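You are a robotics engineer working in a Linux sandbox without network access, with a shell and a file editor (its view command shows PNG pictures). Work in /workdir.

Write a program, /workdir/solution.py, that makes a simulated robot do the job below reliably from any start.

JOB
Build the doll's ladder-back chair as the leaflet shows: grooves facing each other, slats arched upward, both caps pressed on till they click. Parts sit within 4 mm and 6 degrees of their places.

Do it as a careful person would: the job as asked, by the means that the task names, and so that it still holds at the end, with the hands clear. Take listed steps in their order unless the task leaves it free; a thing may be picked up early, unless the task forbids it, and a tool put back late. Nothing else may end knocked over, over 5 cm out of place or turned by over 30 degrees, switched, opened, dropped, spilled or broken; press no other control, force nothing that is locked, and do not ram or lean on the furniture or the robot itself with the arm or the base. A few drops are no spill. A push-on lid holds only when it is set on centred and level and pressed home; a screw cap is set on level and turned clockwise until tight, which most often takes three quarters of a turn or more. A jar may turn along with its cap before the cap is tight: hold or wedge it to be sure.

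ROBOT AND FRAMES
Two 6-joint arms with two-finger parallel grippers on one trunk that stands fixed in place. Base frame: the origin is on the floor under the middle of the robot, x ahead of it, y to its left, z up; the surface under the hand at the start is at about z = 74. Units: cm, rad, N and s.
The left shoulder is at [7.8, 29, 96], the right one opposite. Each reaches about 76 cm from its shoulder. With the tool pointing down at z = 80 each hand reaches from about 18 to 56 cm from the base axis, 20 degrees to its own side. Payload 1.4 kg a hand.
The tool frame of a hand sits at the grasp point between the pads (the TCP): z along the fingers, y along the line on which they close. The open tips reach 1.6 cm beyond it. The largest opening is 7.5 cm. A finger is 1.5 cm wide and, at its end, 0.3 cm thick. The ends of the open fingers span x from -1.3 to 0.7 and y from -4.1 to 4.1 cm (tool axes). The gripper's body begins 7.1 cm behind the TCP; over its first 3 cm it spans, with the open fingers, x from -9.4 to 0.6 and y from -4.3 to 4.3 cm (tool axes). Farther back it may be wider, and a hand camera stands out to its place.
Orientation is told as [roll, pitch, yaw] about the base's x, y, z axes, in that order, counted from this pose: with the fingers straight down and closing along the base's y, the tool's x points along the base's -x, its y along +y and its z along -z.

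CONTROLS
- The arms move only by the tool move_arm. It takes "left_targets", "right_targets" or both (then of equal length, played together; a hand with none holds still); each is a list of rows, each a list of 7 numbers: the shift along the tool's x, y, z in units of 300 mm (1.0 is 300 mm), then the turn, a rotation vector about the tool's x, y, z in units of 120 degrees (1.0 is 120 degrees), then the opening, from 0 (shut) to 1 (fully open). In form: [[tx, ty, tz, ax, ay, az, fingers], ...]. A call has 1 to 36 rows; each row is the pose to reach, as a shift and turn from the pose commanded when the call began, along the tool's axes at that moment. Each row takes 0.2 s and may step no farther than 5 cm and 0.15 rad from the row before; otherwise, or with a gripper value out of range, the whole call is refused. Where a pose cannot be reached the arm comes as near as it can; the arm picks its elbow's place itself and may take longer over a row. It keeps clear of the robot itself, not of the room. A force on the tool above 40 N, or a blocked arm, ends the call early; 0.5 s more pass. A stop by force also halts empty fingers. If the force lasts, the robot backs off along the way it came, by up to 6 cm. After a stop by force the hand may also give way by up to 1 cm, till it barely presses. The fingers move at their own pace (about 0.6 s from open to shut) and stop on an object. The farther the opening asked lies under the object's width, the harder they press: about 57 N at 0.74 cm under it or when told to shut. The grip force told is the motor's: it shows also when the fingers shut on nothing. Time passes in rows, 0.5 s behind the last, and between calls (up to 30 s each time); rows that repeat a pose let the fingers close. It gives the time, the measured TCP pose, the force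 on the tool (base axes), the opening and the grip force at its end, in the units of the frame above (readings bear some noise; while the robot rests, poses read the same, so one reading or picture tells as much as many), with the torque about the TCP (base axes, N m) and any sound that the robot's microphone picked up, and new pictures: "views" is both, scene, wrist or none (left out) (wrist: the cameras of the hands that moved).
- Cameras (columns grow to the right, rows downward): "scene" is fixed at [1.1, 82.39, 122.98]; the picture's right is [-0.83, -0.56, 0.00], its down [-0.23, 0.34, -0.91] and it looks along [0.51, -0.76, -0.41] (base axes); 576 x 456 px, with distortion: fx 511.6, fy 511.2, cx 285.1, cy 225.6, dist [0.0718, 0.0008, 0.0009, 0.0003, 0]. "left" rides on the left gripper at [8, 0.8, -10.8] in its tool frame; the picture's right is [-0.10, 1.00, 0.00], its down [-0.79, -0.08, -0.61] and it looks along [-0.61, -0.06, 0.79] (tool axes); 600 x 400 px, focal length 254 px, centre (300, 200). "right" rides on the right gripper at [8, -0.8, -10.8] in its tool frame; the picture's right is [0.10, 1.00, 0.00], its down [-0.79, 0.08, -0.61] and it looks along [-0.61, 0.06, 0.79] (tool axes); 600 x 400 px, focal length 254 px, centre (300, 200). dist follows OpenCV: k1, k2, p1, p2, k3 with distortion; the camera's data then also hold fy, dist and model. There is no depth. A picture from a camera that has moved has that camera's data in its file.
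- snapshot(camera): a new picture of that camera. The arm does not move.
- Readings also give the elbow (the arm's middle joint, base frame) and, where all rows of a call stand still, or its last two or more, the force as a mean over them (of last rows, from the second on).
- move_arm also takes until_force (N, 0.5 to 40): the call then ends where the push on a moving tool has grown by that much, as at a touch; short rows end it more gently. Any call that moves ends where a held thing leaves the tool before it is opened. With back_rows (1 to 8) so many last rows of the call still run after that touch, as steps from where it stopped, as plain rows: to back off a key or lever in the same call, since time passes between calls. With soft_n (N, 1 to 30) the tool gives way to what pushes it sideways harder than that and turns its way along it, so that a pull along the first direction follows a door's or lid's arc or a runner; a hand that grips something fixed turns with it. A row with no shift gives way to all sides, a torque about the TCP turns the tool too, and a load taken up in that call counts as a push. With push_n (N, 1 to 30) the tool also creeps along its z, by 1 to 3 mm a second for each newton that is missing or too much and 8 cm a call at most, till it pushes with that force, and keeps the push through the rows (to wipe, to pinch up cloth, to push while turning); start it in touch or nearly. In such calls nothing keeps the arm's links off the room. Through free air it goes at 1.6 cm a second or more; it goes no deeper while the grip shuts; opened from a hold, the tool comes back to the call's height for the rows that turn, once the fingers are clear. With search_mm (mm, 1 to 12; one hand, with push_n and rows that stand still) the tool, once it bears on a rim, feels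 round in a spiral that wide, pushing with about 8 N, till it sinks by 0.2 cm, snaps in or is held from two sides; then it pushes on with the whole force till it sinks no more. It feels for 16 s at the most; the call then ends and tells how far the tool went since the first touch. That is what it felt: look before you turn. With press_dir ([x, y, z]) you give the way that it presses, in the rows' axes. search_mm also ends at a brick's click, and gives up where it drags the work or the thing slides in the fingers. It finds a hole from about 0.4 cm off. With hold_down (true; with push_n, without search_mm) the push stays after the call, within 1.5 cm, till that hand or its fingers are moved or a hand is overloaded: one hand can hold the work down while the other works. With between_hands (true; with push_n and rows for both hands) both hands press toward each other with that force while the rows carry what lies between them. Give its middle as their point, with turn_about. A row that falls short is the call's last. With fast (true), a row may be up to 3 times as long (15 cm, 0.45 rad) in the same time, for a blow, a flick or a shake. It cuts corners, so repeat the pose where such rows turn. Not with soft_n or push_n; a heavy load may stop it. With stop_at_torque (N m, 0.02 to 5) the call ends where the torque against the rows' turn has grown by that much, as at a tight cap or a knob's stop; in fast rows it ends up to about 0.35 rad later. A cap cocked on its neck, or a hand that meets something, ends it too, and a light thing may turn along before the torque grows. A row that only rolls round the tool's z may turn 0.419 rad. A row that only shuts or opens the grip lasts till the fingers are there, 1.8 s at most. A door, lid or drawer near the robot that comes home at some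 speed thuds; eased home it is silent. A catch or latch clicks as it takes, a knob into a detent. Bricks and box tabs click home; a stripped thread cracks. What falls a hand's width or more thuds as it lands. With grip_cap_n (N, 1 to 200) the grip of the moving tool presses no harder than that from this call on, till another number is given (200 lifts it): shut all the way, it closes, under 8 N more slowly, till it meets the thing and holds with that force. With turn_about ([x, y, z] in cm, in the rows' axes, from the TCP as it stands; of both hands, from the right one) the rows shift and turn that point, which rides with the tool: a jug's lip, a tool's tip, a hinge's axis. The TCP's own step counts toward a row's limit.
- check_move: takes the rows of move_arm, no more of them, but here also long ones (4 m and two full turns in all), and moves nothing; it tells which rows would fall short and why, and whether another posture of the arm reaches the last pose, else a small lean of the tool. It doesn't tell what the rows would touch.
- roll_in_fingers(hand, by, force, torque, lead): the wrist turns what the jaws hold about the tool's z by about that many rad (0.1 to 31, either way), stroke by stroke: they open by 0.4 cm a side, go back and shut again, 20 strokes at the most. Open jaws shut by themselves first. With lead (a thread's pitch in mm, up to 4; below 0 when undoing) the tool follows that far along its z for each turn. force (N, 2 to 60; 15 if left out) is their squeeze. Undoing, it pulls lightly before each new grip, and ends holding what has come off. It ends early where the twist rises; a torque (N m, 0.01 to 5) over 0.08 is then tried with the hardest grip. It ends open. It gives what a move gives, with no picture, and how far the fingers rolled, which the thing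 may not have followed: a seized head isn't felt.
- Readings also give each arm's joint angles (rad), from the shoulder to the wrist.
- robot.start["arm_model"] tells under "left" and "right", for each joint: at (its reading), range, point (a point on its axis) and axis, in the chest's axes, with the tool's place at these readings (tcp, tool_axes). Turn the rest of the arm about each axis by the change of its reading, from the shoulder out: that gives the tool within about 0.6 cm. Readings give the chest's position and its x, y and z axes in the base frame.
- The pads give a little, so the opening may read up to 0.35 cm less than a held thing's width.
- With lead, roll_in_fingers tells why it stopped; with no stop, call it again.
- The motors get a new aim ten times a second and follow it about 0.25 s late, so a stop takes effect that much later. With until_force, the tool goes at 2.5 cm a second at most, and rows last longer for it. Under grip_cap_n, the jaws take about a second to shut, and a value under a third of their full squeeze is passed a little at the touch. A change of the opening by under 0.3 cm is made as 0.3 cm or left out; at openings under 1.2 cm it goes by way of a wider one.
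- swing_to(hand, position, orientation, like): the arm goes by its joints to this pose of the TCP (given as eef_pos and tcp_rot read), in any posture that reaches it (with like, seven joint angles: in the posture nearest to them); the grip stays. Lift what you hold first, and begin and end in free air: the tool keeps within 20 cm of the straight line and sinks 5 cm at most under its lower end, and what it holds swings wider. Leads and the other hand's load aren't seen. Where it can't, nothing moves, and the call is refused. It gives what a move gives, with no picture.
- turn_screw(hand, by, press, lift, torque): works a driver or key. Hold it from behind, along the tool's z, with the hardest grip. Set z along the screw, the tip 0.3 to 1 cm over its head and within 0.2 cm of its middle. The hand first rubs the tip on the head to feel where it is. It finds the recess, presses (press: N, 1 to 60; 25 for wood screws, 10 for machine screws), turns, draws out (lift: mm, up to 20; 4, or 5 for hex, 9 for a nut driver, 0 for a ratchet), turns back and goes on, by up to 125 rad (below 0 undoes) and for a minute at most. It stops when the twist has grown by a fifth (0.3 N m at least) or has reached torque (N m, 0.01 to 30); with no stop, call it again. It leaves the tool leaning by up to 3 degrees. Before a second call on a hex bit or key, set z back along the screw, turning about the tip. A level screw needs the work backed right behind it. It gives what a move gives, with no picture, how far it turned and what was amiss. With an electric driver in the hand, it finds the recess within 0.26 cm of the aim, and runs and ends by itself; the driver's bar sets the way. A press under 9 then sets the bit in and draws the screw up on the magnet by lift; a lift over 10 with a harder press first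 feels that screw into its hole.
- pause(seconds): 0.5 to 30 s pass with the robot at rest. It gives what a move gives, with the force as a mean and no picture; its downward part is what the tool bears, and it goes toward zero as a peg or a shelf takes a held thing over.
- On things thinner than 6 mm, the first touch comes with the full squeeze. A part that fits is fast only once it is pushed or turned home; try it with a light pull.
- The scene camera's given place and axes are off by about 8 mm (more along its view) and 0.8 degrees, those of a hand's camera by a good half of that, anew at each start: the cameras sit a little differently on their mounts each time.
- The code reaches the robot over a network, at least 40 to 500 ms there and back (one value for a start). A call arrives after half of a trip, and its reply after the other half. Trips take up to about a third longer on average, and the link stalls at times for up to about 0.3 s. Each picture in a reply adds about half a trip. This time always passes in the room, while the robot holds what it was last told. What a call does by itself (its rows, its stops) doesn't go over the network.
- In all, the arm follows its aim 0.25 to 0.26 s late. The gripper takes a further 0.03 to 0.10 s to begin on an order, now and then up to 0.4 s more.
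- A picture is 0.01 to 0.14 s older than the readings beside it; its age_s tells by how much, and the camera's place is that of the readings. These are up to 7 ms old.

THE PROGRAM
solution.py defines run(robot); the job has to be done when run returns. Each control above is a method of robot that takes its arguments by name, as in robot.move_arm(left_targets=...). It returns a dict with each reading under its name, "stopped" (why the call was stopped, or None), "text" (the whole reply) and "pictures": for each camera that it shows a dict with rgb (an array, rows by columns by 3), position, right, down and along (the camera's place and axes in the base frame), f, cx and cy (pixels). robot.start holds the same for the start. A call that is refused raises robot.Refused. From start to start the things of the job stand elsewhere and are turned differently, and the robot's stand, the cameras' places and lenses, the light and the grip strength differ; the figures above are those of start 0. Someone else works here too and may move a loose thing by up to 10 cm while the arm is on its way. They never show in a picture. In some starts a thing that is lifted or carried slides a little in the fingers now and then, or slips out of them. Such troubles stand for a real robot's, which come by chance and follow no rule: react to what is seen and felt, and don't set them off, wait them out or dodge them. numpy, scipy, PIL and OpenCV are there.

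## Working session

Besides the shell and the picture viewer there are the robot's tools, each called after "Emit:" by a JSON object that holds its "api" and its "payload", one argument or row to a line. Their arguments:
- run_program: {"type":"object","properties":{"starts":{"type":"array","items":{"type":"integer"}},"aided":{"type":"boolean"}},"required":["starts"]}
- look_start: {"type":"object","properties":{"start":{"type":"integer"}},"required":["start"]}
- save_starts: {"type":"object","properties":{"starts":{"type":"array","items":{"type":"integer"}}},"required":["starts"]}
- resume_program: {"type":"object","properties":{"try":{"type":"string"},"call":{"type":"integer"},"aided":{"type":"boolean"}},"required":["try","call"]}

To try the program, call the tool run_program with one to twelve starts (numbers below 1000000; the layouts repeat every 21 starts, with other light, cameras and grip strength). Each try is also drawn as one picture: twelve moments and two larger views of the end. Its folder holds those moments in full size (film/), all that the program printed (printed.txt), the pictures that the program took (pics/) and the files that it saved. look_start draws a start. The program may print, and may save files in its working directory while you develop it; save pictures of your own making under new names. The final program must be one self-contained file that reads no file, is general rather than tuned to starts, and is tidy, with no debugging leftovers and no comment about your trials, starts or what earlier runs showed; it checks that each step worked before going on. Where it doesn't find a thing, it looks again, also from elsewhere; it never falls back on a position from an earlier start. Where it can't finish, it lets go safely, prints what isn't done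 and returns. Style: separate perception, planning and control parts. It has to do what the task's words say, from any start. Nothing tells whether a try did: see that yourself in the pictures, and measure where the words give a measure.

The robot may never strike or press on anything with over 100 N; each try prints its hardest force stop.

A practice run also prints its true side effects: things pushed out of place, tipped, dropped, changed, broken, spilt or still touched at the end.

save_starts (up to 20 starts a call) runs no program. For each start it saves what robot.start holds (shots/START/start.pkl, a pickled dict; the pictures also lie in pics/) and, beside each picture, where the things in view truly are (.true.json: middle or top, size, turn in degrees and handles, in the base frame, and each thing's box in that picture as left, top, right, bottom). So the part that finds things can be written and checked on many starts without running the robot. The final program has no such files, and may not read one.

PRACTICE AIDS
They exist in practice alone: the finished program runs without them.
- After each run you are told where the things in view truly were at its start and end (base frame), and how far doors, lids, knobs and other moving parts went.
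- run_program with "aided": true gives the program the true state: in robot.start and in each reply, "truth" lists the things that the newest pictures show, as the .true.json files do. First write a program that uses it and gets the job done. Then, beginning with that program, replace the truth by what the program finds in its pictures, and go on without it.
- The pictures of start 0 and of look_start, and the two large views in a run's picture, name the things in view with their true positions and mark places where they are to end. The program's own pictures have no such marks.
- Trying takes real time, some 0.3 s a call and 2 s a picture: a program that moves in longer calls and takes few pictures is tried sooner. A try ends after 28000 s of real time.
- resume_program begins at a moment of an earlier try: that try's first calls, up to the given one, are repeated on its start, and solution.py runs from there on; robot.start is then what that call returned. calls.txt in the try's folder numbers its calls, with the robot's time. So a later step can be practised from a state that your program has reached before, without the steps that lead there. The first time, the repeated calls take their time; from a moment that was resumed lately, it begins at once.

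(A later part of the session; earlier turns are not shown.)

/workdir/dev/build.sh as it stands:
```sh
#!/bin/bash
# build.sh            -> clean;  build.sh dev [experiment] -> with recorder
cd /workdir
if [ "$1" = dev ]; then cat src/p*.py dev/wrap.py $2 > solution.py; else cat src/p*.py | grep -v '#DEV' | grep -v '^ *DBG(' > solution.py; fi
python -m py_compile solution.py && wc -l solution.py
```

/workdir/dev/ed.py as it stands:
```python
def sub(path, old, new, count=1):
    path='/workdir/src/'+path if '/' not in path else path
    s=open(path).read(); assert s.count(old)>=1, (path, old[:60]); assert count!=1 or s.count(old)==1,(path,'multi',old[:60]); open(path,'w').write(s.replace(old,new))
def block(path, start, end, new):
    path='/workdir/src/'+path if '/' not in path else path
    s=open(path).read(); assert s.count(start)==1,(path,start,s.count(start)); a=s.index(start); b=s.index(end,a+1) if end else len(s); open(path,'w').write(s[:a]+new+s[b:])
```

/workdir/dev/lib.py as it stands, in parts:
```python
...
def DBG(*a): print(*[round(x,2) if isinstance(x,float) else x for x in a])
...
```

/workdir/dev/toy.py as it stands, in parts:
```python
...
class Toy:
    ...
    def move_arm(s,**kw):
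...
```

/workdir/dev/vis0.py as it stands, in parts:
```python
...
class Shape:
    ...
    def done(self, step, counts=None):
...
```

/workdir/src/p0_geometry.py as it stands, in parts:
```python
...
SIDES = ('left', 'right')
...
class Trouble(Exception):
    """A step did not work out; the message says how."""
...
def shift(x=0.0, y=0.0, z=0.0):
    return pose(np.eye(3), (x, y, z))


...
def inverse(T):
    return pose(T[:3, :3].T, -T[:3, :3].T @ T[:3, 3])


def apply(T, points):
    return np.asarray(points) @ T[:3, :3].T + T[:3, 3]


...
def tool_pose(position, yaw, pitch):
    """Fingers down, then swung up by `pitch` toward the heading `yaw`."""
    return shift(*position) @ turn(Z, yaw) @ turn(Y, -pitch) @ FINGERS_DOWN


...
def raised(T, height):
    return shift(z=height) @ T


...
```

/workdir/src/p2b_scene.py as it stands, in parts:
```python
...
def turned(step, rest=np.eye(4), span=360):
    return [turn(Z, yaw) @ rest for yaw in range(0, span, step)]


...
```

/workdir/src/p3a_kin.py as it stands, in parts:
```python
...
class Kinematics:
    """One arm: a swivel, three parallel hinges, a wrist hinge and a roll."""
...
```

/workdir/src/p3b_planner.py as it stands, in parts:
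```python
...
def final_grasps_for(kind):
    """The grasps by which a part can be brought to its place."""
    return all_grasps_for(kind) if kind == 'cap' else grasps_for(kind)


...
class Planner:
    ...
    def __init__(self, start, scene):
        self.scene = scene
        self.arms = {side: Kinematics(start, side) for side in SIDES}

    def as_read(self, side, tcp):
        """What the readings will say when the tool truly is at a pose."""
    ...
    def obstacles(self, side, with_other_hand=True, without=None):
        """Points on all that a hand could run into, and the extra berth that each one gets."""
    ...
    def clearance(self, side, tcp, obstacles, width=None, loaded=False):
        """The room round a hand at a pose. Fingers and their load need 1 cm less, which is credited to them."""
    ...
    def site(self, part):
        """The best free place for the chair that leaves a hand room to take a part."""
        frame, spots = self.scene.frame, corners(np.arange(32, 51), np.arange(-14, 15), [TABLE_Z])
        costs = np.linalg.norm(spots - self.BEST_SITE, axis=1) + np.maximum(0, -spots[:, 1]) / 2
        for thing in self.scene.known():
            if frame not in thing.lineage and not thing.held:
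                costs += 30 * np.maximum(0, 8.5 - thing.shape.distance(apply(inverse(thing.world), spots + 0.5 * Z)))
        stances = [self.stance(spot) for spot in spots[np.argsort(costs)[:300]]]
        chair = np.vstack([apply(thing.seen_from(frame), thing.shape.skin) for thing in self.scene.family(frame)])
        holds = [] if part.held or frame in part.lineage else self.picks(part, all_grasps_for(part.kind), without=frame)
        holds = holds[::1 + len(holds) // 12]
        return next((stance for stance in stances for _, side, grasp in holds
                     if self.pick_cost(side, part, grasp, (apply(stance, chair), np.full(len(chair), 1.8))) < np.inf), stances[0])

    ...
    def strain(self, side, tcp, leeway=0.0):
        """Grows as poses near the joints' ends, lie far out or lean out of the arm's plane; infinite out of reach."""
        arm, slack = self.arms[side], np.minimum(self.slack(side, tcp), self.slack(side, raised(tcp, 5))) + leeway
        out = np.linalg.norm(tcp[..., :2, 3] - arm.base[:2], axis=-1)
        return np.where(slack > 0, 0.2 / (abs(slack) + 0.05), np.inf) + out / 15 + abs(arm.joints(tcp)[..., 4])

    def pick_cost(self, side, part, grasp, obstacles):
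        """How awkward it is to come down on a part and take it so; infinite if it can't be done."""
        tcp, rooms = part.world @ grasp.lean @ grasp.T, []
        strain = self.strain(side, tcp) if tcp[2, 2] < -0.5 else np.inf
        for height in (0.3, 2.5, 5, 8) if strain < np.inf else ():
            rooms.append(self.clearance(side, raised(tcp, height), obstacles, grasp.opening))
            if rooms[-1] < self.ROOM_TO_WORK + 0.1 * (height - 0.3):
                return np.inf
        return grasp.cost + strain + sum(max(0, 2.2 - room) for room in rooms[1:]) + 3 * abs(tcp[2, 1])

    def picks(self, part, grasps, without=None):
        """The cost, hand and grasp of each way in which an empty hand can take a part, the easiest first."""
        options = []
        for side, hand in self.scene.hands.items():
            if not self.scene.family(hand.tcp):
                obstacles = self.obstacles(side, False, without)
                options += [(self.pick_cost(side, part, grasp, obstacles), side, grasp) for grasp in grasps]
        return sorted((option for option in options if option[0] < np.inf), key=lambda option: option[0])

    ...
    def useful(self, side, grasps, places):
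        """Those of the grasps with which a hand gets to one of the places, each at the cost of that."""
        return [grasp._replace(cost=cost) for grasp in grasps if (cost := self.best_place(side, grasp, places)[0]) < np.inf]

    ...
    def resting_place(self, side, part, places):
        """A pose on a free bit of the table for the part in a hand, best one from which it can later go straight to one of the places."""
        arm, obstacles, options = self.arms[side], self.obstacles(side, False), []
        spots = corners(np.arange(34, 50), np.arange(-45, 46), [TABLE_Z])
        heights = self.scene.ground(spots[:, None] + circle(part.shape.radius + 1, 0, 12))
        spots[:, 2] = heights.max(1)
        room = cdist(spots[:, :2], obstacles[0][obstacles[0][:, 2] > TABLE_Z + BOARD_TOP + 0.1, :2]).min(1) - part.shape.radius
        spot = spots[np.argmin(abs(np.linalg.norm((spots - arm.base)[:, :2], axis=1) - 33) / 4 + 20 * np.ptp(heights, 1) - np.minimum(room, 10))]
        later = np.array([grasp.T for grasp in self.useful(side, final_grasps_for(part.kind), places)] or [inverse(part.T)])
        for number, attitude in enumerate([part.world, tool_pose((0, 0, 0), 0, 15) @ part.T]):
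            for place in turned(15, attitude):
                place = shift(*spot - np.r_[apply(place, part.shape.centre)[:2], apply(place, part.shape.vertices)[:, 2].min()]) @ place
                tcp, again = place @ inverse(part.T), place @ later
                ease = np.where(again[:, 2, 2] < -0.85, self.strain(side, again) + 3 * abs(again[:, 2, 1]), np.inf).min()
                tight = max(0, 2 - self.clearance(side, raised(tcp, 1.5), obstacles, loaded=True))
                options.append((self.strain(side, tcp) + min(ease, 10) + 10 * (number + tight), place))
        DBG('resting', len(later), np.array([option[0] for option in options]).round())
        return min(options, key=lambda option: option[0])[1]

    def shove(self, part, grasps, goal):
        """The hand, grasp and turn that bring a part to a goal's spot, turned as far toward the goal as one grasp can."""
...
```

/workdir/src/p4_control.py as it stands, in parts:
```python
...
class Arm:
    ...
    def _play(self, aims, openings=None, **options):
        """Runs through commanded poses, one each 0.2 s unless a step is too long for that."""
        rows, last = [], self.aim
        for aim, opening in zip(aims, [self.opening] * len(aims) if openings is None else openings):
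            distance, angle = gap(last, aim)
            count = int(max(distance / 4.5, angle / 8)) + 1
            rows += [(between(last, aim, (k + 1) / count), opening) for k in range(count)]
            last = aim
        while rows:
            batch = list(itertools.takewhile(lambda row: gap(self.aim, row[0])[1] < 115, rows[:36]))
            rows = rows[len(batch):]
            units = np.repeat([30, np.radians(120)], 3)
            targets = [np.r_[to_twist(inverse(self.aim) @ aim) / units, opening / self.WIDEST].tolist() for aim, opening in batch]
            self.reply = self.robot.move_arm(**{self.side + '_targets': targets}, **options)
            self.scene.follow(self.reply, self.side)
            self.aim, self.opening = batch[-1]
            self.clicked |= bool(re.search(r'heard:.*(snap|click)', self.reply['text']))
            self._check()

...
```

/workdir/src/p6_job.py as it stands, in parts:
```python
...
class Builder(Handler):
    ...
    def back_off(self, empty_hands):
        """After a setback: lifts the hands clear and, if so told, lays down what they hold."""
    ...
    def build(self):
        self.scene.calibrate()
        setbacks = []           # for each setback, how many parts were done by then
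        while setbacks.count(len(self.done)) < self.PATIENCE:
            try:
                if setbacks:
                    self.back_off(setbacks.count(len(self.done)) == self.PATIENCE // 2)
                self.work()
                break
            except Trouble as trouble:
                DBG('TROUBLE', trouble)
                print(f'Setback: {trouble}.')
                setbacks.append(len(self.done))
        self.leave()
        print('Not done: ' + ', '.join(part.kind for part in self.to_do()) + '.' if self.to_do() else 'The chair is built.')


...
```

```bash
cd /workdir/dev && export OMP_NUM_THREADS=1 OPENBLAS_NUM_THREADS=1; cat > e6.py <<'EOF'
from ed import *
P='p3b_planner.py'
sub(P,"        DBG('resting', len(later), np.array([option[0] for option in options]).round())\n","")
sub(P,'''    def pick_cost(self, side, part, grasp, obstacles):
        """How awkward it is to come down on a part and take it so; infinite if it can't be done."""
        tcp, rooms = part.world @ grasp.lean @ grasp.T, []''','''    def pick_cost(self, side, lies, grasp, obstacles):
        """How awkward it is to come down on a part where it lies and take it so; infinite if it can't be done."""
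        tcp, rooms = lies @ grasp.lean @ grasp.T, []''')
sub(P,"options += [(self.pick_cost(side, part, grasp, obstacles)","options += [(self.pick_cost(side, part.world, grasp, obstacles)")
sub(P,"if self.pick_cost(side, part, grasp, (apply","if self.pick_cost(side, part.world, grasp, (apply")
block(P,"        later = np.array([grasp.T for grasp in self.useful(side","        return min(options, key=lambda option: option[0])[1]\n\n    def shove",'''        later = self.useful(side, final_grasps_for(part.kind), places)
        for number, attitude in enumerate([part.world, tool_pose((0, 0, 0), 0, 15) @ part.T]):
            for place in turned(20, attitude):
                place = shift(*spot - np.r_[apply(place, part.shape.centre)[:2], apply(place, part.shape.vertices)[:, 2].min()]) @ place
                tcp = place @ inverse(part.T)
                ease = min([30] + [self.pick_cost(side, place, grasp, obstacles) for grasp in later if (place @ grasp.T)[2, 2] < -0.8])
                tight = max(0, 2 - self.clearance(side, raised(tcp, 1.5), obstacles, loaded=True))
                options.append((self.strain(side, tcp) + ease + 30 * (number + tight), place))
        DBG('resting', len(later), np.array([option[0] for option in options]).round())
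''')
EOF
python e6.py; python rec2.py cap 1 33; python rec2.py cap 1 14
```

```text
cap right [ -1.19   0.43   2.04 131.89 -23.26 101.2 ] 0.0
resting 234 [13. 13. 13. inf inf inf inf inf inf inf 12. 12. 14. 15. 21. 33. 33. 16. 62. 45. 43. 43. 44. inf inf inf inf inf inf 46. 43. 42. 44. 45. 46. 62.]
lay down right [ 34.77 -46.19  74.84]
cap right [ -0.99   0.     1.75   0.   110.     0.  ] 0.0
33 cap (45 -6) h-141 ok 8s
shove left [-0.55 -3.97  9.72] 10.264696986278826 [37. 10.]
cap left [ -1.27   0.46   1.7  116.4  -20.53 116.4 ] 0.0
shove right [ 0.55 -3.97  9.72] -10.264696986278853 [37.  1.]
resting 252 [32. 16. 13. 33. 33. inf inf inf inf inf inf inf 12. 12. 12. 15. 32. 32. 62. 44. 43. 44. 73. inf inf inf inf inf inf inf 42. 42. 42. 62. 62. 62.]
lay down left [33.67 15.86 75.21]
cap left [ -0.93   0.34   1.75  19.17 108.72 -13.42] 0.0
14 cap (42 1) h107 ok 11s
```

```bash
cd /workdir/dev && export OMP_NUM_THREADS=1 OPENBLAS_NUM_THREADS=1; cat > e6.py <<'EOF'
from ed import *
P='p3b_planner.py'
sub(P,"        DBG('resting', len(later), np.array([option[0] for option in options]).round())\n","")
sub(P,'''        self.arms = {side: Kinematics(start, side) for side in SIDES}
''','''        self.arms = {side: Kinematics(start, side) for side in SIDES}
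        self.whim = 0.0         # how much chance goes into the choice of a grasp, so that a failing one isn't tried for ever
''')
sub(P,'''                obstacles = self.obstacles(side, False, without)
                options += [(self.pick_cost(side, part.world, grasp, obstacles), side, grasp) for grasp in grasps]
''','''                obstacles, whims = self.obstacles(side, False, without), self.whim * self.scene.random.random(len(grasps))
                options += [(self.pick_cost(side, part.world, grasp, obstacles) + whim, side, grasp) for grasp, whim in zip(grasps, whims)]
''')
sub('p6_job.py','''                if setbacks:
                    self.back_off(setbacks.count(len(self.done)) == self.PATIENCE // 2)
''','''                self.planner.whim = 2.0 * max(0, stuck - 1)
                if setbacks:
                    self.back_off(stuck == self.PATIENCE // 2)
''')
sub('p6_job.py',"while setbacks.count(len(self.done)) < self.PATIENCE:","while (stuck := setbacks.count(len(self.done))) < self.PATIENCE:")
sub('p4_control.py','''            self.reply = self.robot.move_arm(**{self.side + '_targets': targets}, **options)
''','''            try:
                self.reply = self.robot.move_arm(**{self.side + '_targets': targets}, **options)
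            except self.robot.Refused as refusal:
                raise Trouble(f'the robot refused a move ({refusal})') from refusal
''')
EOF
python e6.py; (timeout 570 python toy.py 1:drop2 > ../tmp/o1.txt 2>&1 &) ; timeout 570 python d1.py $(seq 0 20) | cut -c1-150; cat ../tmp/o1.txt
```

```text
0 28s b 0.5/0 (71) b 0.5/0 (79) f 0.2/0 (73) p 0.4/0 (72) c 0.4/0 (78) c 0.4/0 (72)
1 29s b 0.7/0 (71) b 0.2/0 (73) f 0.6/0 (75) p 0.4/0 (73) c 0.9/0 (77) c 0.5/0 (81)
2 46s b 0.3/0 (61 60) b 0.2/0 (62) f 0.2/-1 (67) p MISS () c 0.1/0 (75) c 0.1/0 (63)
3 53s b 0.2/0 (58 58) b 0.3/0 (70) f 0.7/0 (67) p 0.6/0 (60 42) c 0.5/0 (71) c 26.0/0!!! (61 46 46 64)
4 54s b 0.8/-1 (61) b 0.9/0 (79) f 1.2/0 (62) p 1.3/0 (76) c MISS (47 45 34 35) c MISS (45 45 34)
5 92s b 0.3/0 (30 65) b 0.1/0 (68) f 0.2/0 (61 45 61 36 58 39) p 0.4/0 (62) c 0.2/0 (68) c 8.2/86!!! (39 38 42 72)
6 30s b 1.2/0 (71) b 1.0/0 (76) f 1.2/0 (77) p 1.1/0 (72) c 1.2/0 (80) c 1.3/0 (76)
7 33s b 0.6/0 (76) b 0.6/0 (55 33 36) f 0.3/0 (74) p 0.3/0 (74) c 0.2/0 (83) c 4.9/86!!! (48 71)
8 42s b 1.4/1 (65) b 0.7/1 (74) f 1.3/2 (72) p 1.1/1 (75) c 0.6/0 (73) c 1.8/0 (75)
9 42s b 0.1/0 (65) b MISS (43 33) f 0.9/0 (71) p 0.4/0 (62) c 0.6/0 (74) c 0.8/0 (76)
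10 32s b 0.2/0 (62) b 0.1/0 (72) f 0.3/0 (69) p 0.3/0 (64) c 0.3/0 (75) c 0.2/0 (73)
11 48s b 0.4/0 (70) b MISS (49 30) f 0.3/0 (71) p 0.7/0 (68) c 0.5/0 (73) c 0.5/0 (80)
Setback: the post has slipped out.
The chair is built.
1:drop2 cpu 285 calls 188 pics 156 in chair: 8 snapped 2
```

```bash
cd /workdir && dev/build.sh dev && ls runs | tail -n 30 | tr '\n' ' ' && cp -r src bak/src_015
```

```text
2233 solution.py
007_start0 008_start2 008_start3 009_start0 010_start0 010_start1 010_start4 010_start5 010_start7 010_start8 011_start0 011_start1 011_start10 011_start2 011_start6 011_start9 013_start0 013_start1 013_start11 013_start12 013_start13 013_start18 013_start2 013_start4 013_start5 013_start6 013_start7 013_start8 014_start0 014_start5 
```

Emit:
{"api": "run_program", "payload": {
  "starts": [21,22,23,24,25,26,27,28,29,30,31,32],
  "aided": true
}}

```text
start 21: the program ran to its end; ended at 906 s after 426 calls; force stops 0; side effects: none; picture: runs/015_start21/film.png
truly, at the start (base frame, cm): doll chair frame middle [51.3, 9.6, 78.2], turned 40.0 degrees; grooved post middle [52.6, 34.6, 82.6], turned 176.0 degrees; grooved post middle [52.1, -18.8, 82.6], turned 167.0 degrees; arched slat middle [40.4, 46.5, 76.6], turned -94.0 degrees; arched slat middle [47.3, 46.0, 76.6], turned -94.0 degrees; arched slat middle [54.3, 45.5, 76.6], turned -94.0 degrees; seat pad middle [46.9, -26.3, 75.7], turned 148.0 degrees; post cap middle [30.9, 40.5, 75.2], turned 72.0 degrees; post cap middle [35.0, -18.3, 76.0], turned -107.0 degrees; parts board middle [44.9, -23.3, 75.3], turned -103.0 degrees; parts board middle [47.0, 41.0, 75.3], turned -94.0 degrees
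truly, at the end (base frame, cm): doll chair frame middle [36.4, 0.7, 78.2], turned -72.0 degrees; grooved post middle [41.1, -2.2, 88.4], turned 108.0 degrees; grooved post middle [38.5, 5.8, 88.4], turned -73.0 degrees; arched slat middle [39.8, 1.7, 93.5], turned 108.0 degrees; arched slat middle [39.8, 1.8, 89.9], turned 107.0 degrees; arched slat middle [39.8, 1.8, 86.3], turned 107.0 degrees; seat pad middle [35.6, 0.5, 82.8], turned -72.0 degrees; post cap middle [38.5, 5.8, 96.7], turned -25.0 degrees; post cap middle [41.1, -2.2, 96.7], turned -97.0 degrees; parts board middle [44.9, -23.2, 75.3], turned -103.0 degrees; parts board middle [46.9, 41.0, 75.3], turned -94.0 degrees
Setback: the right hand has fallen short.
The chair is built.
calls 427 pics 212 wall 2022 cpu 216

start 22: the program ran to its end; ended at 462 s after 159 calls; force stops 0; side effects: dollchair post0 on the floor; picture: runs/015_start22/film.png
truly, at the start (base frame, cm): doll chair frame middle [55.8, -8.5, 78.2], turned 169.0 degrees; grooved post middle [58.6, 20.3, 82.6], turned -168.0 degrees; grooved post middle [54.5, -28.4, 82.6], turned 173.0 degrees; arched slat middle [43.6, 28.4, 76.6], turned -78.0 degrees; arched slat middle [50.5, 29.8, 76.6], turned -78.0 degrees; arched slat middle [57.3, 31.3, 76.6], turned -78.0 degrees; seat pad middle [46.8, -33.4, 75.7], turned 7.0 degrees; post cap middle [48.8, 22.1, 76.0], turned -105.0 degrees; post cap middle [37.7, -41.0, 76.0], turned -172.0 degrees; parts board middle [47.8, -33.6, 75.3], turned -97.0 degrees; parts board middle [51.5, 24.9, 75.3], turned -78.0 degrees
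truly, at the end (base frame, cm): doll chair frame middle [36.1, 0.0, 78.2], turned -73.0 degrees; grooved post middle [18.2, 35.9, 0.7], turned 86.0 degrees; grooved post middle [38.3, 5.0, 88.4], turned -75.0 degrees; arched slat middle [43.6, 28.4, 76.6], turned -78.0 degrees; arched slat middle [50.4, 29.8, 76.6], turned -78.0 degrees; arched slat middle [57.3, 31.3, 76.6], turned -78.0 degrees; seat pad middle [46.8, -33.4, 75.7], turned 7.0 degrees; post cap middle [48.7, 22.1, 76.0], turned -105.0 degrees; post cap middle [37.6, -41.0, 76.0], turned -171.0 degrees; parts board middle [47.8, -33.5, 75.3], turned -97.0 degrees; parts board middle [51.4, 25.0, 75.3], turned -78.0 degrees
Setback: the right hand has fallen short.
Setback: the left hand has fallen short.
Setback: the left hand has fallen short.
Setback: the left hand has fallen short.
Setback: the post is not where it was put.
Setback: the post is not where it was.
Setback: no hand can take the post as it lies.
Setback: no hand can take the post as it lies.
Not done: post, slat, slat, slat, cap, cap, pad.
calls 160 pics 77 wall 1390 cpu 307

start 23: the program ran to its end; ended at 833 s after 298 calls; force stops 0; side effects: dollchair post1 on the floor; picture: runs/015_start23/film.png
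truly, at the start (base frame, cm): doll chair frame middle [54.8, -4.0, 78.2], turned -132.0 degrees; grooved post middle [55.6, 25.7, 82.6], turned -175.0 degrees; grooved post middle [57.4, -22.3, 82.6], turned 176.0 degrees; arched slat middle [41.8, 35.6, 76.6], turned -85.0 degrees; arched slat middle [48.8, 36.2, 76.6], turned -85.0 degrees; arched slat middle [55.7, 36.7, 76.6], turned -85.0 degrees; seat pad middle [53.2, -37.1, 75.7], turned 151.0 degrees; post cap middle [43.8, 42.2, 76.0], turned 157.0 degrees; post cap middle [42.7, -28.7, 76.0], turned 58.0 degrees; parts board middle [51.0, -27.9, 75.3], turned -94.0 degrees; parts board middle [49.2, 31.2, 75.3], turned -85.0 degrees
truly, at the end (base frame, cm): doll chair frame middle [21.0, -10.2, 9.6], turned -177.0 degrees; grooved post middle [55.6, 25.7, 82.6], turned -175.0 degrees; grooved post middle [20.6, -53.1, 0.7], turned 84.0 degrees; arched slat middle [41.8, 35.6, 76.6], turned -85.0 degrees; arched slat middle [48.8, 36.2, 76.6], turned -85.0 degrees; arched slat middle [55.7, 36.7, 76.6], turned -85.0 degrees; seat pad middle [53.2, -37.1, 75.7], turned 151.0 degrees; post cap middle [43.8, 42.2, 76.0], turned 157.0 degrees; post cap middle [42.7, -28.7, 76.0], turned 58.0 degrees; parts board middle [49.2, 31.2, 75.3], turned -85.0 degrees; parts board middle [51.0, -27.9, 75.3], turned -94.0 degrees
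Setback: the post does not go in.
Setback: the right hand has fallen short.
Setback: the frame is not where it was.
Setback: the frame is not where it was.
Setback: the frame is not where it was.
Setback: the fingers did not close on the frame.
Setback: no hand can take the frame as it lies.
Setback: no hand can take the frame as it lies.
Not done: post, post, slat, slat, slat, cap, cap, pad.
calls 299 pics 164 wall 2368 cpu 649

start 24: the program ran to its end; ended at 561 s after 299 calls; force stops 0; side effects: none; picture: runs/015_start24/film.png
truly, at the start (base frame, cm): doll chair frame middle [57.1, 4.9, 78.2], turned 105.0 degrees; grooved post middle [51.6, 31.4, 82.6], turned -171.0 degrees; grooved post middle [54.7, -13.9, 82.6], turned 176.0 degrees; arched slat middle [37.0, 40.2, 76.6], turned -81.0 degrees; arched slat middle [43.9, 41.3, 76.6], turned -81.0 degrees; arched slat middle [50.8, 42.5, 76.6], turned -81.0 degrees; seat pad middle [43.1, -26.8, 75.7], turned 120.0 degrees; post cap middle [29.2, 46.8, 74.9], turned 91.0 degrees; post cap middle [42.4, -9.1, 76.0], turned 174.0 degrees; parts board middle [48.3, -19.5, 75.3], turned -94.0 degrees; parts board middle [44.7, 36.4, 75.3], turned -81.0 degrees
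truly, at the end (base frame, cm): doll chair frame middle [36.7, 1.7, 78.2], turned -72.0 degrees; grooved post middle [41.4, -1.2, 88.4], turned 108.0 degrees; grooved post middle [38.9, 6.8, 88.4], turned -72.0 degrees; arched slat middle [36.9, 40.2, 76.6], turned -81.0 degrees; arched slat middle [43.8, 41.3, 76.6], turned -81.0 degrees; arched slat middle [50.8, 42.4, 76.6], turned -81.0 degrees; seat pad middle [43.0, -26.8, 75.7], turned 120.0 degrees; post cap middle [29.2, 46.8, 74.9], turned 91.0 degrees; post cap middle [42.3, -9.1, 76.0], turned 174.0 degrees; parts board middle [48.2, -19.5, 75.3], turned -94.0 degrees; leaflet middle [74.5, 10.3, 87.3], turned -91.0 degrees; parts board middle [44.6, 36.4, 75.3], turned -81.0 degrees
Setback: the post does not go in.
Setback: the left hand has fallen short.
Setback: the left hand has fallen short.
Setback: the left hand has fallen short.
Setback: the left hand has fallen short.
Setback: the left hand has fallen short.
Setback: the left hand has fallen short.
Setback: the left hand has fallen short.
Setback: the left hand has fallen short.
Setback: the left hand has fallen short.
Setback: the left hand has fallen short.
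Setback: the left hand has fallen short.
Not done: post, slat, slat, slat, cap, cap, pad.
calls 300 pics 160 wall 1483 cpu 142

start 25: the program ran to its end; ended at 242 s after 120 calls; force stops 0; side effects: none; picture: runs/015_start25/film.png
truly, at the start (base frame, cm): doll chair frame middle [51.2, 9.1, 78.2], turned -10.0 degrees; grooved post middle [51.2, 35.6, 82.6], turned -164.0 degrees; grooved post middle [52.3, -15.1, 82.6], turned -178.0 degrees; arched slat middle [35.6, 42.4, 76.6], turned -74.0 degrees; arched slat middle [42.3, 44.4, 76.6], turned -74.0 degrees; arched slat middle [49.1, 46.4, 76.6], turned -74.0 degrees; seat pad middle [42.5, -21.5, 75.7], turned -68.0 degrees; post cap middle [46.3, 30.3, 76.0], turned 1.0 degrees; post cap middle [56.8, -23.9, 76.0], turned -150.0 degrees; parts board middle [43.8, 39.6, 75.3], turned -74.0 degrees; parts board middle [46.5, -21.3, 75.3], turned -88.0 degrees
truly, at the end (base frame, cm): doll chair frame middle [36.7, 0.8, 78.2], turned -71.0 degrees; grooved post middle [41.4, -2.0, 88.4], turned 109.0 degrees; grooved post middle [38.7, 5.9, 88.4], turned -70.0 degrees; arched slat middle [35.6, 42.4, 76.6], turned -74.0 degrees; arched slat middle [42.3, 44.4, 76.6], turned -74.0 degrees; seat pad middle [42.4, -21.5, 75.7], turned -68.0 degrees; post cap middle [46.2, 30.2, 76.0], turned 1.0 degrees; post cap middle [56.7, -23.9, 76.0], turned -150.0 degrees; parts board middle [46.4, -21.3, 75.3], turned -88.0 degrees; leaflet middle [73.8, 9.0, 87.3], turned -94.0 degrees; parts board middle [43.7, 39.6, 75.3], turned -74.0 degrees
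Setback: the left hand has fallen short.
Setback: the left hand has fallen short.
Setback: the left hand has fallen short.
Setback: the left hand has fallen short.
Setback: the left hand has fallen short.
Setback: the left hand has fallen short.
Setback: the left hand has fallen short.
Setback: the left hand has fallen short.
Setback: the left hand has fallen short.
Setback: the left hand has fallen short.
Setback: the left hand has fallen short.
Not done: post, slat, slat, slat, cap, cap, pad.
calls 121 pics 53 wall 742 cpu 74

start 26: the program ran to its end; ended at 2019 s after 920 calls; force stops 1, the hardest at 40 N; side effects: none; picture: runs/015_start26/film.png
truly, at the start (base frame, cm): doll chair frame middle [52.9, -2.6, 78.2], turned 23.0 degrees; grooved post middle [53.2, 26.7, 82.6], turned -180.0 degrees; grooved post middle [53.3, -20.5, 82.6], turned -179.0 degrees; arched slat middle [40.1, 37.6, 76.6], turned -90.0 degrees; arched slat middle [47.1, 37.7, 76.6], turned -90.0 degrees; arched slat middle [54.1, 37.7, 76.6], turned -90.0 degrees; seat pad middle [47.5, -36.3, 75.7], turned 21.0 degrees; post cap middle [50.5, 33.7, 76.0], turned 51.0 degrees; post cap middle [57.9, -33.6, 76.0], turned -165.0 degrees; parts board middle [47.1, 32.7, 75.3], turned -90.0 degrees; parts board middle [47.4, -26.5, 75.3], turned -89.0 degrees
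truly, at the end (base frame, cm): doll chair frame middle [36.6, 0.4, 78.2], turned -72.0 degrees; grooved post middle [38.8, 5.5, 88.4], turned -72.0 degrees; grooved post middle [41.3, -2.5, 88.4], turned 107.0 degrees; arched slat middle [40.0, 1.5, 93.5], turned 108.0 degrees; arched slat middle [40.0, 1.5, 89.9], turned 108.0 degrees; arched slat middle [40.0, 1.5, 86.3], turned 107.0 degrees; seat pad middle [35.9, 0.2, 82.8], turned 108.0 degrees; post cap middle [38.8, 5.5, 96.7], turned 47.0 degrees; post cap middle [41.3, -2.5, 96.7], turned -102.0 degrees; parts board middle [47.3, -26.5, 75.3], turned -89.0 degrees; parts board middle [47.0, 32.7, 75.3], turned -89.0 degrees
Setback: the post does not go in.
Setback: the post does not go in.
Setback: the post does not go in.
Setback: the post does not go in.
Setback: the post is not where it was put.
Setback: the post is not where it was.
Setback: stopped in row 4 (right hand): the force on the tool passed its limit at 40 N (the readings are from after the stop); the commanded pose is now the measured one.
Setback: the left hand has no free way.
Setback: the left hand has fallen short.
Setback: the left hand is not where it should be.
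Setback: the pad does not lie flat in the seat.
The chair is built.
calls 921 pics 496 wall 3961 cpu 389

start 27: the program ran to its end; ended at 318 s after 182 calls; force stops 0; side effects: dollchair post0 is still touched; picture: runs/015_start27/film.png
truly, at the start (base frame, cm): doll chair frame middle [55.0, 12.2, 78.2], turned -96.0 degrees; grooved post middle [52.1, 31.9, 82.6], turned -180.0 degrees; grooved post middle [52.0, -13.0, 82.6], turned -178.0 degrees; arched slat middle [39.1, 42.8, 76.6], turned -90.0 degrees; arched slat middle [46.1, 42.8, 76.6], turned -90.0 degrees; arched slat middle [53.1, 42.9, 76.6], turned -90.0 degrees; seat pad middle [42.2, -30.3, 75.7], turned -115.0 degrees; post cap middle [30.6, 37.3, 75.2], turned 114.0 degrees; post cap middle [36.4, -17.9, 76.0], turned -48.0 degrees; parts board middle [46.2, -19.2, 75.3], turned -88.0 degrees; parts board middle [46.1, 37.8, 75.3], turned -90.0 degrees
truly, at the end (base frame, cm): doll chair frame middle [36.9, -0.9, 78.2], turned -73.0 degrees; grooved post middle [39.6, -0.6, 90.3], turned 106.0 degrees; grooved post middle [39.1, 4.2, 88.4], turned -75.0 degrees; arched slat middle [39.0, 42.8, 76.6], turned -90.0 degrees; arched slat middle [46.0, 42.8, 76.6], turned -90.0 degrees; arched slat middle [53.0, 42.8, 76.6], turned -90.0 degrees; seat pad middle [42.2, -30.3, 75.7], turned -115.0 degrees; post cap middle [30.6, 37.3, 75.2], turned 114.0 degrees; post cap middle [36.4, -17.9, 76.0], turned -48.0 degrees; parts board middle [46.1, -19.2, 75.3], turned -88.0 degrees; leaflet middle [74.5, 3.3, 87.3], turned -97.0 degrees; parts board middle [46.0, 37.8, 75.3], turned -90.0 degrees
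Setback: the post does not go in.
Setback: the left hand has fallen short.
Setback: the left hand has fallen short.
Setback: the left hand has fallen short.
Setback: the left hand has fallen short.
Setback: the left hand has fallen short.
Setback: the left hand has fallen short.
Setback: the left hand has fallen short.
Setback: the left hand has fallen short.
Setback: the left hand has fallen short.
Setback: the left hand has fallen short.
Not done: post, slat, slat, slat, cap, cap, pad.
calls 183 pics 95 wall 1019 cpu 92

start 28: the program ran to its end; ended at 990 s after 478 calls; force stops 0; side effects: none; picture: runs/015_start28/film.png
truly, at the start (base frame, cm): doll chair frame middle [49.6, -8.5, 78.2], turned 87.0 degrees; grooved post middle [52.3, 20.5, 82.6], turned 179.0 degrees; grooved post middle [53.5, -27.1, 82.6], turned 166.0 degrees; arched slat middle [39.4, 31.7, 76.6], turned -91.0 degrees; arched slat middle [46.4, 31.6, 76.6], turned -91.0 degrees; arched slat middle [53.4, 31.5, 76.6], turned -91.0 degrees; seat pad middle [46.3, -41.1, 75.7], turned 131.0 degrees; post cap middle [48.1, 24.2, 76.0], turned 60.0 degrees; post cap middle [58.8, -22.9, 76.0], turned 156.0 degrees; parts board middle [46.4, 26.6, 75.3], turned -91.0 degrees; parts board middle [46.2, -31.4, 75.3], turned -104.0 degrees
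truly, at the end (base frame, cm): doll chair frame middle [37.3, -0.1, 78.2], turned -74.0 degrees; grooved post middle [41.9, -3.2, 88.4], turned 106.0 degrees; grooved post middle [39.6, 4.9, 88.4], turned -75.0 degrees; arched slat middle [40.8, 0.8, 93.5], turned 106.0 degrees; arched slat middle [40.8, 0.8, 89.9], turned 106.0 degrees; arched slat middle [40.7, 0.9, 86.3], turned 106.0 degrees; seat pad middle [36.5, -0.3, 82.8], turned -74.0 degrees; post cap middle [39.6, 4.9, 96.7], turned 26.0 degrees; post cap middle [41.9, -3.2, 96.7], turned 177.0 degrees; parts board middle [46.1, 26.6, 75.3], turned -91.0 degrees; parts board middle [46.2, -31.4, 75.3], turned -104.0 degrees
Setback: the right hand has fallen short.
Setback: the cap is not where it was.
Setback: the fingers did not close on the cap.
Setback: the pad is not where it was.
The chair is built.
calls 479 pics 233 wall 2259 cpu 331

start 29: the program ran to its end; ended at 1364 s after 698 calls; force stops 0; side effects: none; picture: runs/015_start29/film.png
truly, at the start (base frame, cm): doll chair frame middle [55.1, 0.7, 78.2], turned -72.0 degrees; grooved post middle [50.6, 26.9, 82.6], turned 176.0 degrees; grooved post middle [51.1, -21.4, 82.6], turned -179.0 degrees; arched slat middle [38.5, 38.8, 76.6], turned -94.0 degrees; arched slat middle [45.5, 38.3, 76.6], turned -94.0 degrees; arched slat middle [52.5, 37.7, 76.6], turned -94.0 degrees; seat pad middle [44.7, -35.2, 75.7], turned 147.0 degrees; post cap middle [61.2, 25.2, 75.2], turned -12.0 degrees; post cap middle [34.3, -21.1, 76.0], turned -127.0 degrees; parts board middle [45.2, -27.4, 75.3], turned -89.0 degrees; parts board middle [45.1, 33.3, 75.3], turned -94.0 degrees
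truly, at the end (base frame, cm): doll chair frame middle [37.0, 0.6, 78.2], turned -74.0 degrees; grooved post middle [41.6, -2.4, 88.4], turned 107.0 degrees; grooved post middle [39.3, 5.7, 88.4], turned -73.0 degrees; arched slat middle [40.5, 1.7, 93.5], turned 106.0 degrees; arched slat middle [40.5, 1.7, 89.9], turned -74.0 degrees; arched slat middle [40.5, 1.6, 86.3], turned 106.0 degrees; seat pad middle [36.4, 0.4, 83.1], turned -74.0 degrees; post cap middle [39.3, 5.7, 96.7], turned -1.0 degrees; post cap middle [41.6, -2.4, 96.7], turned -151.0 degrees; parts board middle [44.9, 33.3, 75.3], turned -94.0 degrees; parts board middle [45.1, -27.4, 75.3], turned -89.0 degrees
Setback: the right hand has fallen short.
Setback: the left hand has fallen short.
Setback: the left hand has fallen short.
Setback: the left hand has fallen short.
Setback: the post is not where it was put.
Setback: the post is not where it was.
Setback: no hand gets at the pad.
Setback: the pad does not lie flat in the seat.
Setback: the pad does not lie flat in the seat.
Setback: the pad does not lie flat in the seat.
Setback: no hand gets at the pad.
Setback: no hand gets at the pad.
Setback: no hand gets at the pad.
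Setback: no hand gets at the pad.
Not done: pad.
calls 699 pics 320 wall 2740 cpu 376

start 30: the program ran to its end; ended at 859 s after 415 calls; force stops 0; side effects: none; picture: runs/015_start30/film.png
truly, at the start (base frame, cm): doll chair frame middle [50.6, -7.1, 78.2], turned -100.0 degrees; grooved post middle [52.0, 22.0, 82.6], turned -176.0 degrees; grooved post middle [53.7, -25.1, 82.6], turned 171.0 degrees; arched slat middle [38.3, 32.1, 76.6], turned -86.0 degrees; arched slat middle [45.3, 32.6, 76.6], turned -86.0 degrees; arched slat middle [52.3, 33.0, 76.6], turned -86.0 degrees; seat pad middle [43.3, -39.3, 75.7], turned -100.0 degrees; post cap middle [57.1, 32.7, 76.0], turned -130.0 degrees; post cap middle [40.7, -28.6, 76.0], turned -124.0 degrees; parts board middle [46.8, -30.1, 75.3], turned -99.0 degrees; parts board middle [45.6, 27.6, 75.3], turned -86.0 degrees
truly, at the end (base frame, cm): doll chair frame middle [36.9, 0.5, 78.2], turned -71.0 degrees; grooved post middle [41.6, -2.3, 88.4], turned 109.0 degrees; grooved post middle [38.9, 5.6, 88.4], turned -71.0 degrees; arched slat middle [40.3, 1.7, 93.5], turned 109.0 degrees; arched slat middle [40.3, 1.7, 89.9], turned 109.0 degrees; arched slat middle [40.3, 1.7, 86.3], turned 108.0 degrees; seat pad middle [36.2, 0.2, 82.8], turned 109.0 degrees; post cap middle [38.9, 5.6, 96.7], turned -166.0 degrees; post cap middle [41.6, -2.3, 96.7], turned -69.0 degrees; parts board middle [45.4, 27.6, 75.3], turned -87.0 degrees; parts board middle [46.7, -30.1, 75.3], turned -99.0 degrees
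Setback: the right hand has fallen short.
Setback: the right hand has fallen short.
Setback: the pad does not lie flat in the seat.
The chair is built.
calls 416 pics 194 wall 1898 cpu 232

start 31: the program ran to its end; ended at 1111 s after 549 calls; force stops 0; side effects: none; picture: runs/015_start31/film.png
truly, at the start (base frame, cm): doll chair frame middle [54.4, 2.8, 78.2], turned 104.0 degrees; grooved post middle [55.4, 20.0, 82.6], turned -174.0 degrees; grooved post middle [59.1, -31.1, 82.6], turned 167.0 degrees; arched slat middle [41.4, 29.7, 76.6], turned -84.0 degrees; arched slat middle [48.3, 30.4, 76.6], turned -84.0 degrees; arched slat middle [55.3, 31.0, 76.6], turned -84.0 degrees; seat pad middle [52.8, -43.7, 75.7], turned 154.0 degrees; post cap middle [47.6, 15.1, 76.0], turned -58.0 degrees; post cap middle [43.0, -37.5, 76.0], turned 44.0 degrees; parts board middle [51.9, -35.5, 75.3], turned -103.0 degrees; parts board middle [48.8, 25.4, 75.3], turned -84.0 degrees
truly, at the end (base frame, cm): doll chair frame middle [36.5, 1.0, 78.2], turned -72.0 degrees; grooved post middle [41.2, -1.9, 88.4], turned 108.0 degrees; grooved post middle [38.6, 6.1, 88.4], turned -72.0 degrees; arched slat middle [35.1, -19.4, 74.2], turned 172.0 degrees; arched slat middle [39.9, 2.1, 89.9], turned -72.0 degrees; arched slat middle [39.9, 2.1, 86.3], turned -72.0 degrees; seat pad middle [52.7, -43.6, 75.7], turned 154.0 degrees; post cap middle [47.3, 15.1, 76.0], turned -59.0 degrees; post cap middle [43.0, -37.5, 76.0], turned 44.0 degrees; parts board middle [48.6, 25.4, 75.3], turned -85.0 degrees; parts board middle [51.8, -35.5, 75.3], turned -103.0 degrees
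Setback: the post does not go in.
Setback: the post does not go in.
Setback: the slat has slipped out.
Setback: the right hand has fallen short.
Setback: the right hand has fallen short.
Setback: the right hand has fallen short.
Setback: the right hand has no free way.
Setback: the left hand has fallen short.
Setback: the right hand has fallen short.
Setback: the right hand has fallen short.
Setback: the slat is not where it was put.
Not done: slat, cap, cap, pad.
calls 550 pics 286 wall 2334 cpu 225

start 32: the program ran to its end; ended at 342 s after 161 calls; force stops 0; side effects: none; picture: runs/015_start32/film.png
truly, at the start (base frame, cm): doll chair frame middle [53.2, -4.5, 78.2], turned -35.0 degrees; grooved post middle [48.9, 23.6, 82.6], turned 173.0 degrees; grooved post middle [50.7, -22.1, 82.6], turned -170.0 degrees; arched slat middle [37.4, 36.1, 76.6], turned -97.0 degrees; arched slat middle [44.3, 35.2, 76.6], turned -97.0 degrees; arched slat middle [51.3, 34.4, 76.6], turned -97.0 degrees; seat pad middle [44.1, -40.4, 75.7], turned -154.0 degrees; post cap middle [37.4, 29.1, 76.0], turned -41.0 degrees; post cap middle [38.0, -31.1, 76.0], turned -94.0 degrees; parts board middle [45.8, -29.0, 75.3], turned -80.0 degrees; parts board middle [43.7, 30.3, 75.3], turned -97.0 degrees
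truly, at the end (base frame, cm): doll chair frame middle [36.5, -0.3, 78.2], turned -72.0 degrees; grooved post middle [34.9, 28.8, 75.5], turned -69.0 degrees; grooved post middle [38.6, 4.8, 88.4], turned -72.0 degrees; arched slat middle [37.2, 36.2, 76.6], turned -97.0 degrees; arched slat middle [44.3, 35.2, 76.6], turned -97.0 degrees; arched slat middle [51.2, 34.4, 76.6], turned -97.0 degrees; seat pad middle [44.1, -40.4, 75.7], turned -154.0 degrees; post cap middle [40.1, 26.0, 75.7], turned 108.0 degrees; post cap middle [38.0, -31.1, 76.0], turned -94.0 degrees; parts board middle [43.7, 30.3, 75.3], turned -97.0 degrees; parts board middle [45.8, -29.0, 75.3], turned -80.0 degrees
Setback: the right hand has fallen short.
Setback: the left hand has fallen short.
Setback: the left hand has fallen short.
Setback: the left hand has fallen short.
Setback: the post is not where it was.
Setback: no hand can take the post as it lies.
Setback: no hand can take the post as it lies.
Setback: no hand can take the post as it lies.
Not done: post, slat, slat, slat, cap, cap, pad.
calls 162 pics 81 wall 1009 cpu 103
```

```bash
cd /workdir; for r in 21 22 24 25 27 31 32; do echo "== $r"; grep -B1 -E 'TROUBLE.*fallen' runs/015_start$r/dbg.txt | grep -v TROUBLE | grep -v '^--' | head -n 2 | cut -c1-420; done
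```

```text
== 21
[212]     right hand out of reach, approached as far as the arm can: row 3 (row 3: the arm would meet the other arm; short by 1.6 cm and 0.087 rad)
== 22
[126]     right hand out of reach, approached as far as the arm can: row 9 (row 9: the arm would meet the other arm; short by 0.4 cm and 0.017 rad)
[127]     left hand out of reach, approached as far as the arm can: row 2 (row 2: the arm would meet the other arm; short by 1.8 cm and 0.017 rad)
== 24
[289]     left hand out of reach, approached as far as the arm can: row 3 (row 3: the arm would meet the other arm; short by 0.4 cm and 0.0 rad)
[290]     left hand out of reach, approached as far as the arm can: row 1 (row 1: the arm would meet the other arm; short by 0.9 cm and 0.0 rad)
== 25
[110]     left hand out of reach, approached as far as the arm can: row 3 (row 3: the arm would meet the other arm; short by 1.2 cm and 0.0 rad)
[111]     left hand out of reach, approached as far as the arm can: row 1 (row 1: the arm would meet the other arm; short by 0.9 cm and 0.0 rad)
== 27
[173]     left hand out of reach, approached as far as the arm can: row 1 (row 1: the arm would meet the other arm; short by 0.9 cm and 0.035 rad) | the right forearm leant on something, up to 15 N
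[174]     left hand out of reach, approached as far as the arm can: row 1 (row 1: the arm would meet the other arm; short by 1.0 cm and 0.017 rad) | the right forearm leant on something, up to 14 N
== 31
[511]     right hand out of reach, approached as far as the arm can: row 1 (row 1: the arm would meet the other arm; short by 0.4 cm and 0.035 rad)
[512]     right hand out of reach, approached as far as the arm can: row 5 (row 5: the arm would meet the other arm; short by 1.7 cm and 0.07 rad)
== 32
[133]     right hand out of reach, approached as far as the arm can: row 9 (row 9: the arm would meet the other arm; short by 1.3 cm and 0.035 rad)
[134]     left hand out of reach, approached as far as the arm can: row 2 (row 2: the arm would meet the other arm; short by 1.6 cm and 0.017 rad)
```

```bash
cd /workdir/dev && cat calls.py show.py truth.py s5.py | cut -c1-330
```

```text
from lib import *
log=load(sys.argv[1]); b=Builder(Dummy(log[0]['r']))
for i in range(int(sys.argv[2]),min(len(log),int(sys.argv[3])+1)):
    l=log[i]; r=l['r']
    if l['name']!='move_arm': print(i,l['name'],l['kw'].get('camera')); continue
    h=[k for k in l['kw'] if 'targets' in k][0].split('_')[0]; load_state(b,l['state'])
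    print(i,h,len(l['kw'][h+'_targets']),'/'.join(x for x in l['stack'][3:-1]),'pos',np.array(r[h+'_eef_pos']),'aim',b.arms[h].aim[:3,3],'q',b.arms[h].model.joints(read_pose(r,h)),'w',r[h+'_width'],'F',r[h+'_contact_force'],'STOP' if r['stopped'] else '')
from lib import *
# show.py run cols scale [crop=node:radius] calls...
log=load(sys.argv[1]); cols=int(sys.argv[2]); s=float(sys.argv[3]); ims=[]; crop=None; plain=False
for a in sys.argv[4:]:
    if a=='plain': plain=True; continue
    if a.startswith('crop='): crop=a[5:].split(':') if a[5:] else None; continue
    i=int(a); j=i
    while j+1<len(log) and log[j+1]['name']=='snapshot': j+=1
    b=at(log,i,state=j); sc=b.scene; h=list(log[i]['r']['pictures'])[0]
    c=None if not crop else (apply(sc.things[int(crop[0])].world,[float(x) for x in crop[2:5]] or [0,0,0]),int(crop[1]))
    ims.append(overlay(sc,sc.views[h],things=[] if plain else None,s=s,crop=c,label=f'{i} {h}'))
sheet('../tmp/a.png',ims,cols)
from lib import *
log=load(sys.argv[1]); last=None; F=None; cur={}
for i,l in enumerate(log):
    tr=l['r'].get('truth')
    if not tr or i<int(sys.argv[2]) or i>int(sys.argv[3]): continue
    fr=[t for t in tr if 'frame' in t['name']]
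    if not fr: continue
    g=lambda t:np.array(t['centre'],float)
    yaw=fr[0].get('yaw',0)
    F=shift(*g(fr[0]))@turn(Z,yaw)
    rows=[(t['name'].split()[-1][:2],apply(inverse(F),g(t)),t['tilt']) for t in tr if t['name'].split()[-1] in('post','slat','cap','pad')]
    rows=sorted([r for r in rows if np.hypot(*r[1][:2])<8],key=lambda r:(r[0],round(r[1][0]/3),r[1][2]))
    now={(n,round(p[0]/3),round(p[2]/3.6-.25)*(n=='sl')):p for n,p,_ in rows}; now['f']=g(fr[0])
    if any(k not in cur or np.abs(cur[k]-p).max()>0.19 for k,p in now.items()):
        j=i
        while log[j]['name']=='snapshot': j-=1
        print(i,'/'.join(log[j].get('stack',[])[-3:-1]),'F %.1f %.1f %.1f %d t%d'%(*g(fr[0]),yaw,fr[0]['tilt']),' '.join('%s(%.1f %.1f %.1f t%d)'%(n,p[0],p[1]-3.59,p[2],t) for n,p,t in rows).replace('0.0','0').replace('-0 ','0 ')); cur.update(now)
import re,glob,sys,numpy as np
from collections import defaultdict
res=defaultdict(list); miss=defaultdict(list); hov=defaultdict(list)
for f in sorted(sum((glob.glob(f'../runs/{a}*/dbg.txt') for a in sys.argv[1:]),[])):
    kind=None; seq=''
    for l in open(f):
        g=re.match(r'\[\d+\] (approach) (post|slat|cap|pad)',l)
        if g or 'TROUBLE' in l:
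            if seq: res[kind].append(seq)
            seq=''
            if g: kind=g.group(2)
        g=re.match(r'\[\d+\] (hover|DOWN) \[([^\]]*)\]',l)
        if g:
            v=np.array(g.group(2).split(),float)
            if g.group(1)=='hover':
                h=v; hov[kind].append(v)
                if abs(v[:2]).max()>.22: seq+='.'
            else:
                ok=v[2]<-.2 and abs(v[:2]).max()<.45; seq+='Y' if ok else 'n'
                if not ok: miss[kind].append(np.r_[h,v])
    if seq: res[kind].append(seq)
np.set_printoptions(precision=2,suppress=True,linewidth=200)
for k in res:
    print(k,' '.join(res[k])); H=np.array(hov[k]); H=H[abs(H[:,:2]).max(1)<.4]; print('  hover mean',H.mean(0),'sd',H.std(0))
    if miss[k]: M=np.array(miss[k]); print('  miss |xy| pct',np.percentile(abs(M[:,3:5]).max(1),[10,25,50,75]),'z',np.percentile(M[:,5],[10,50,90]))
```

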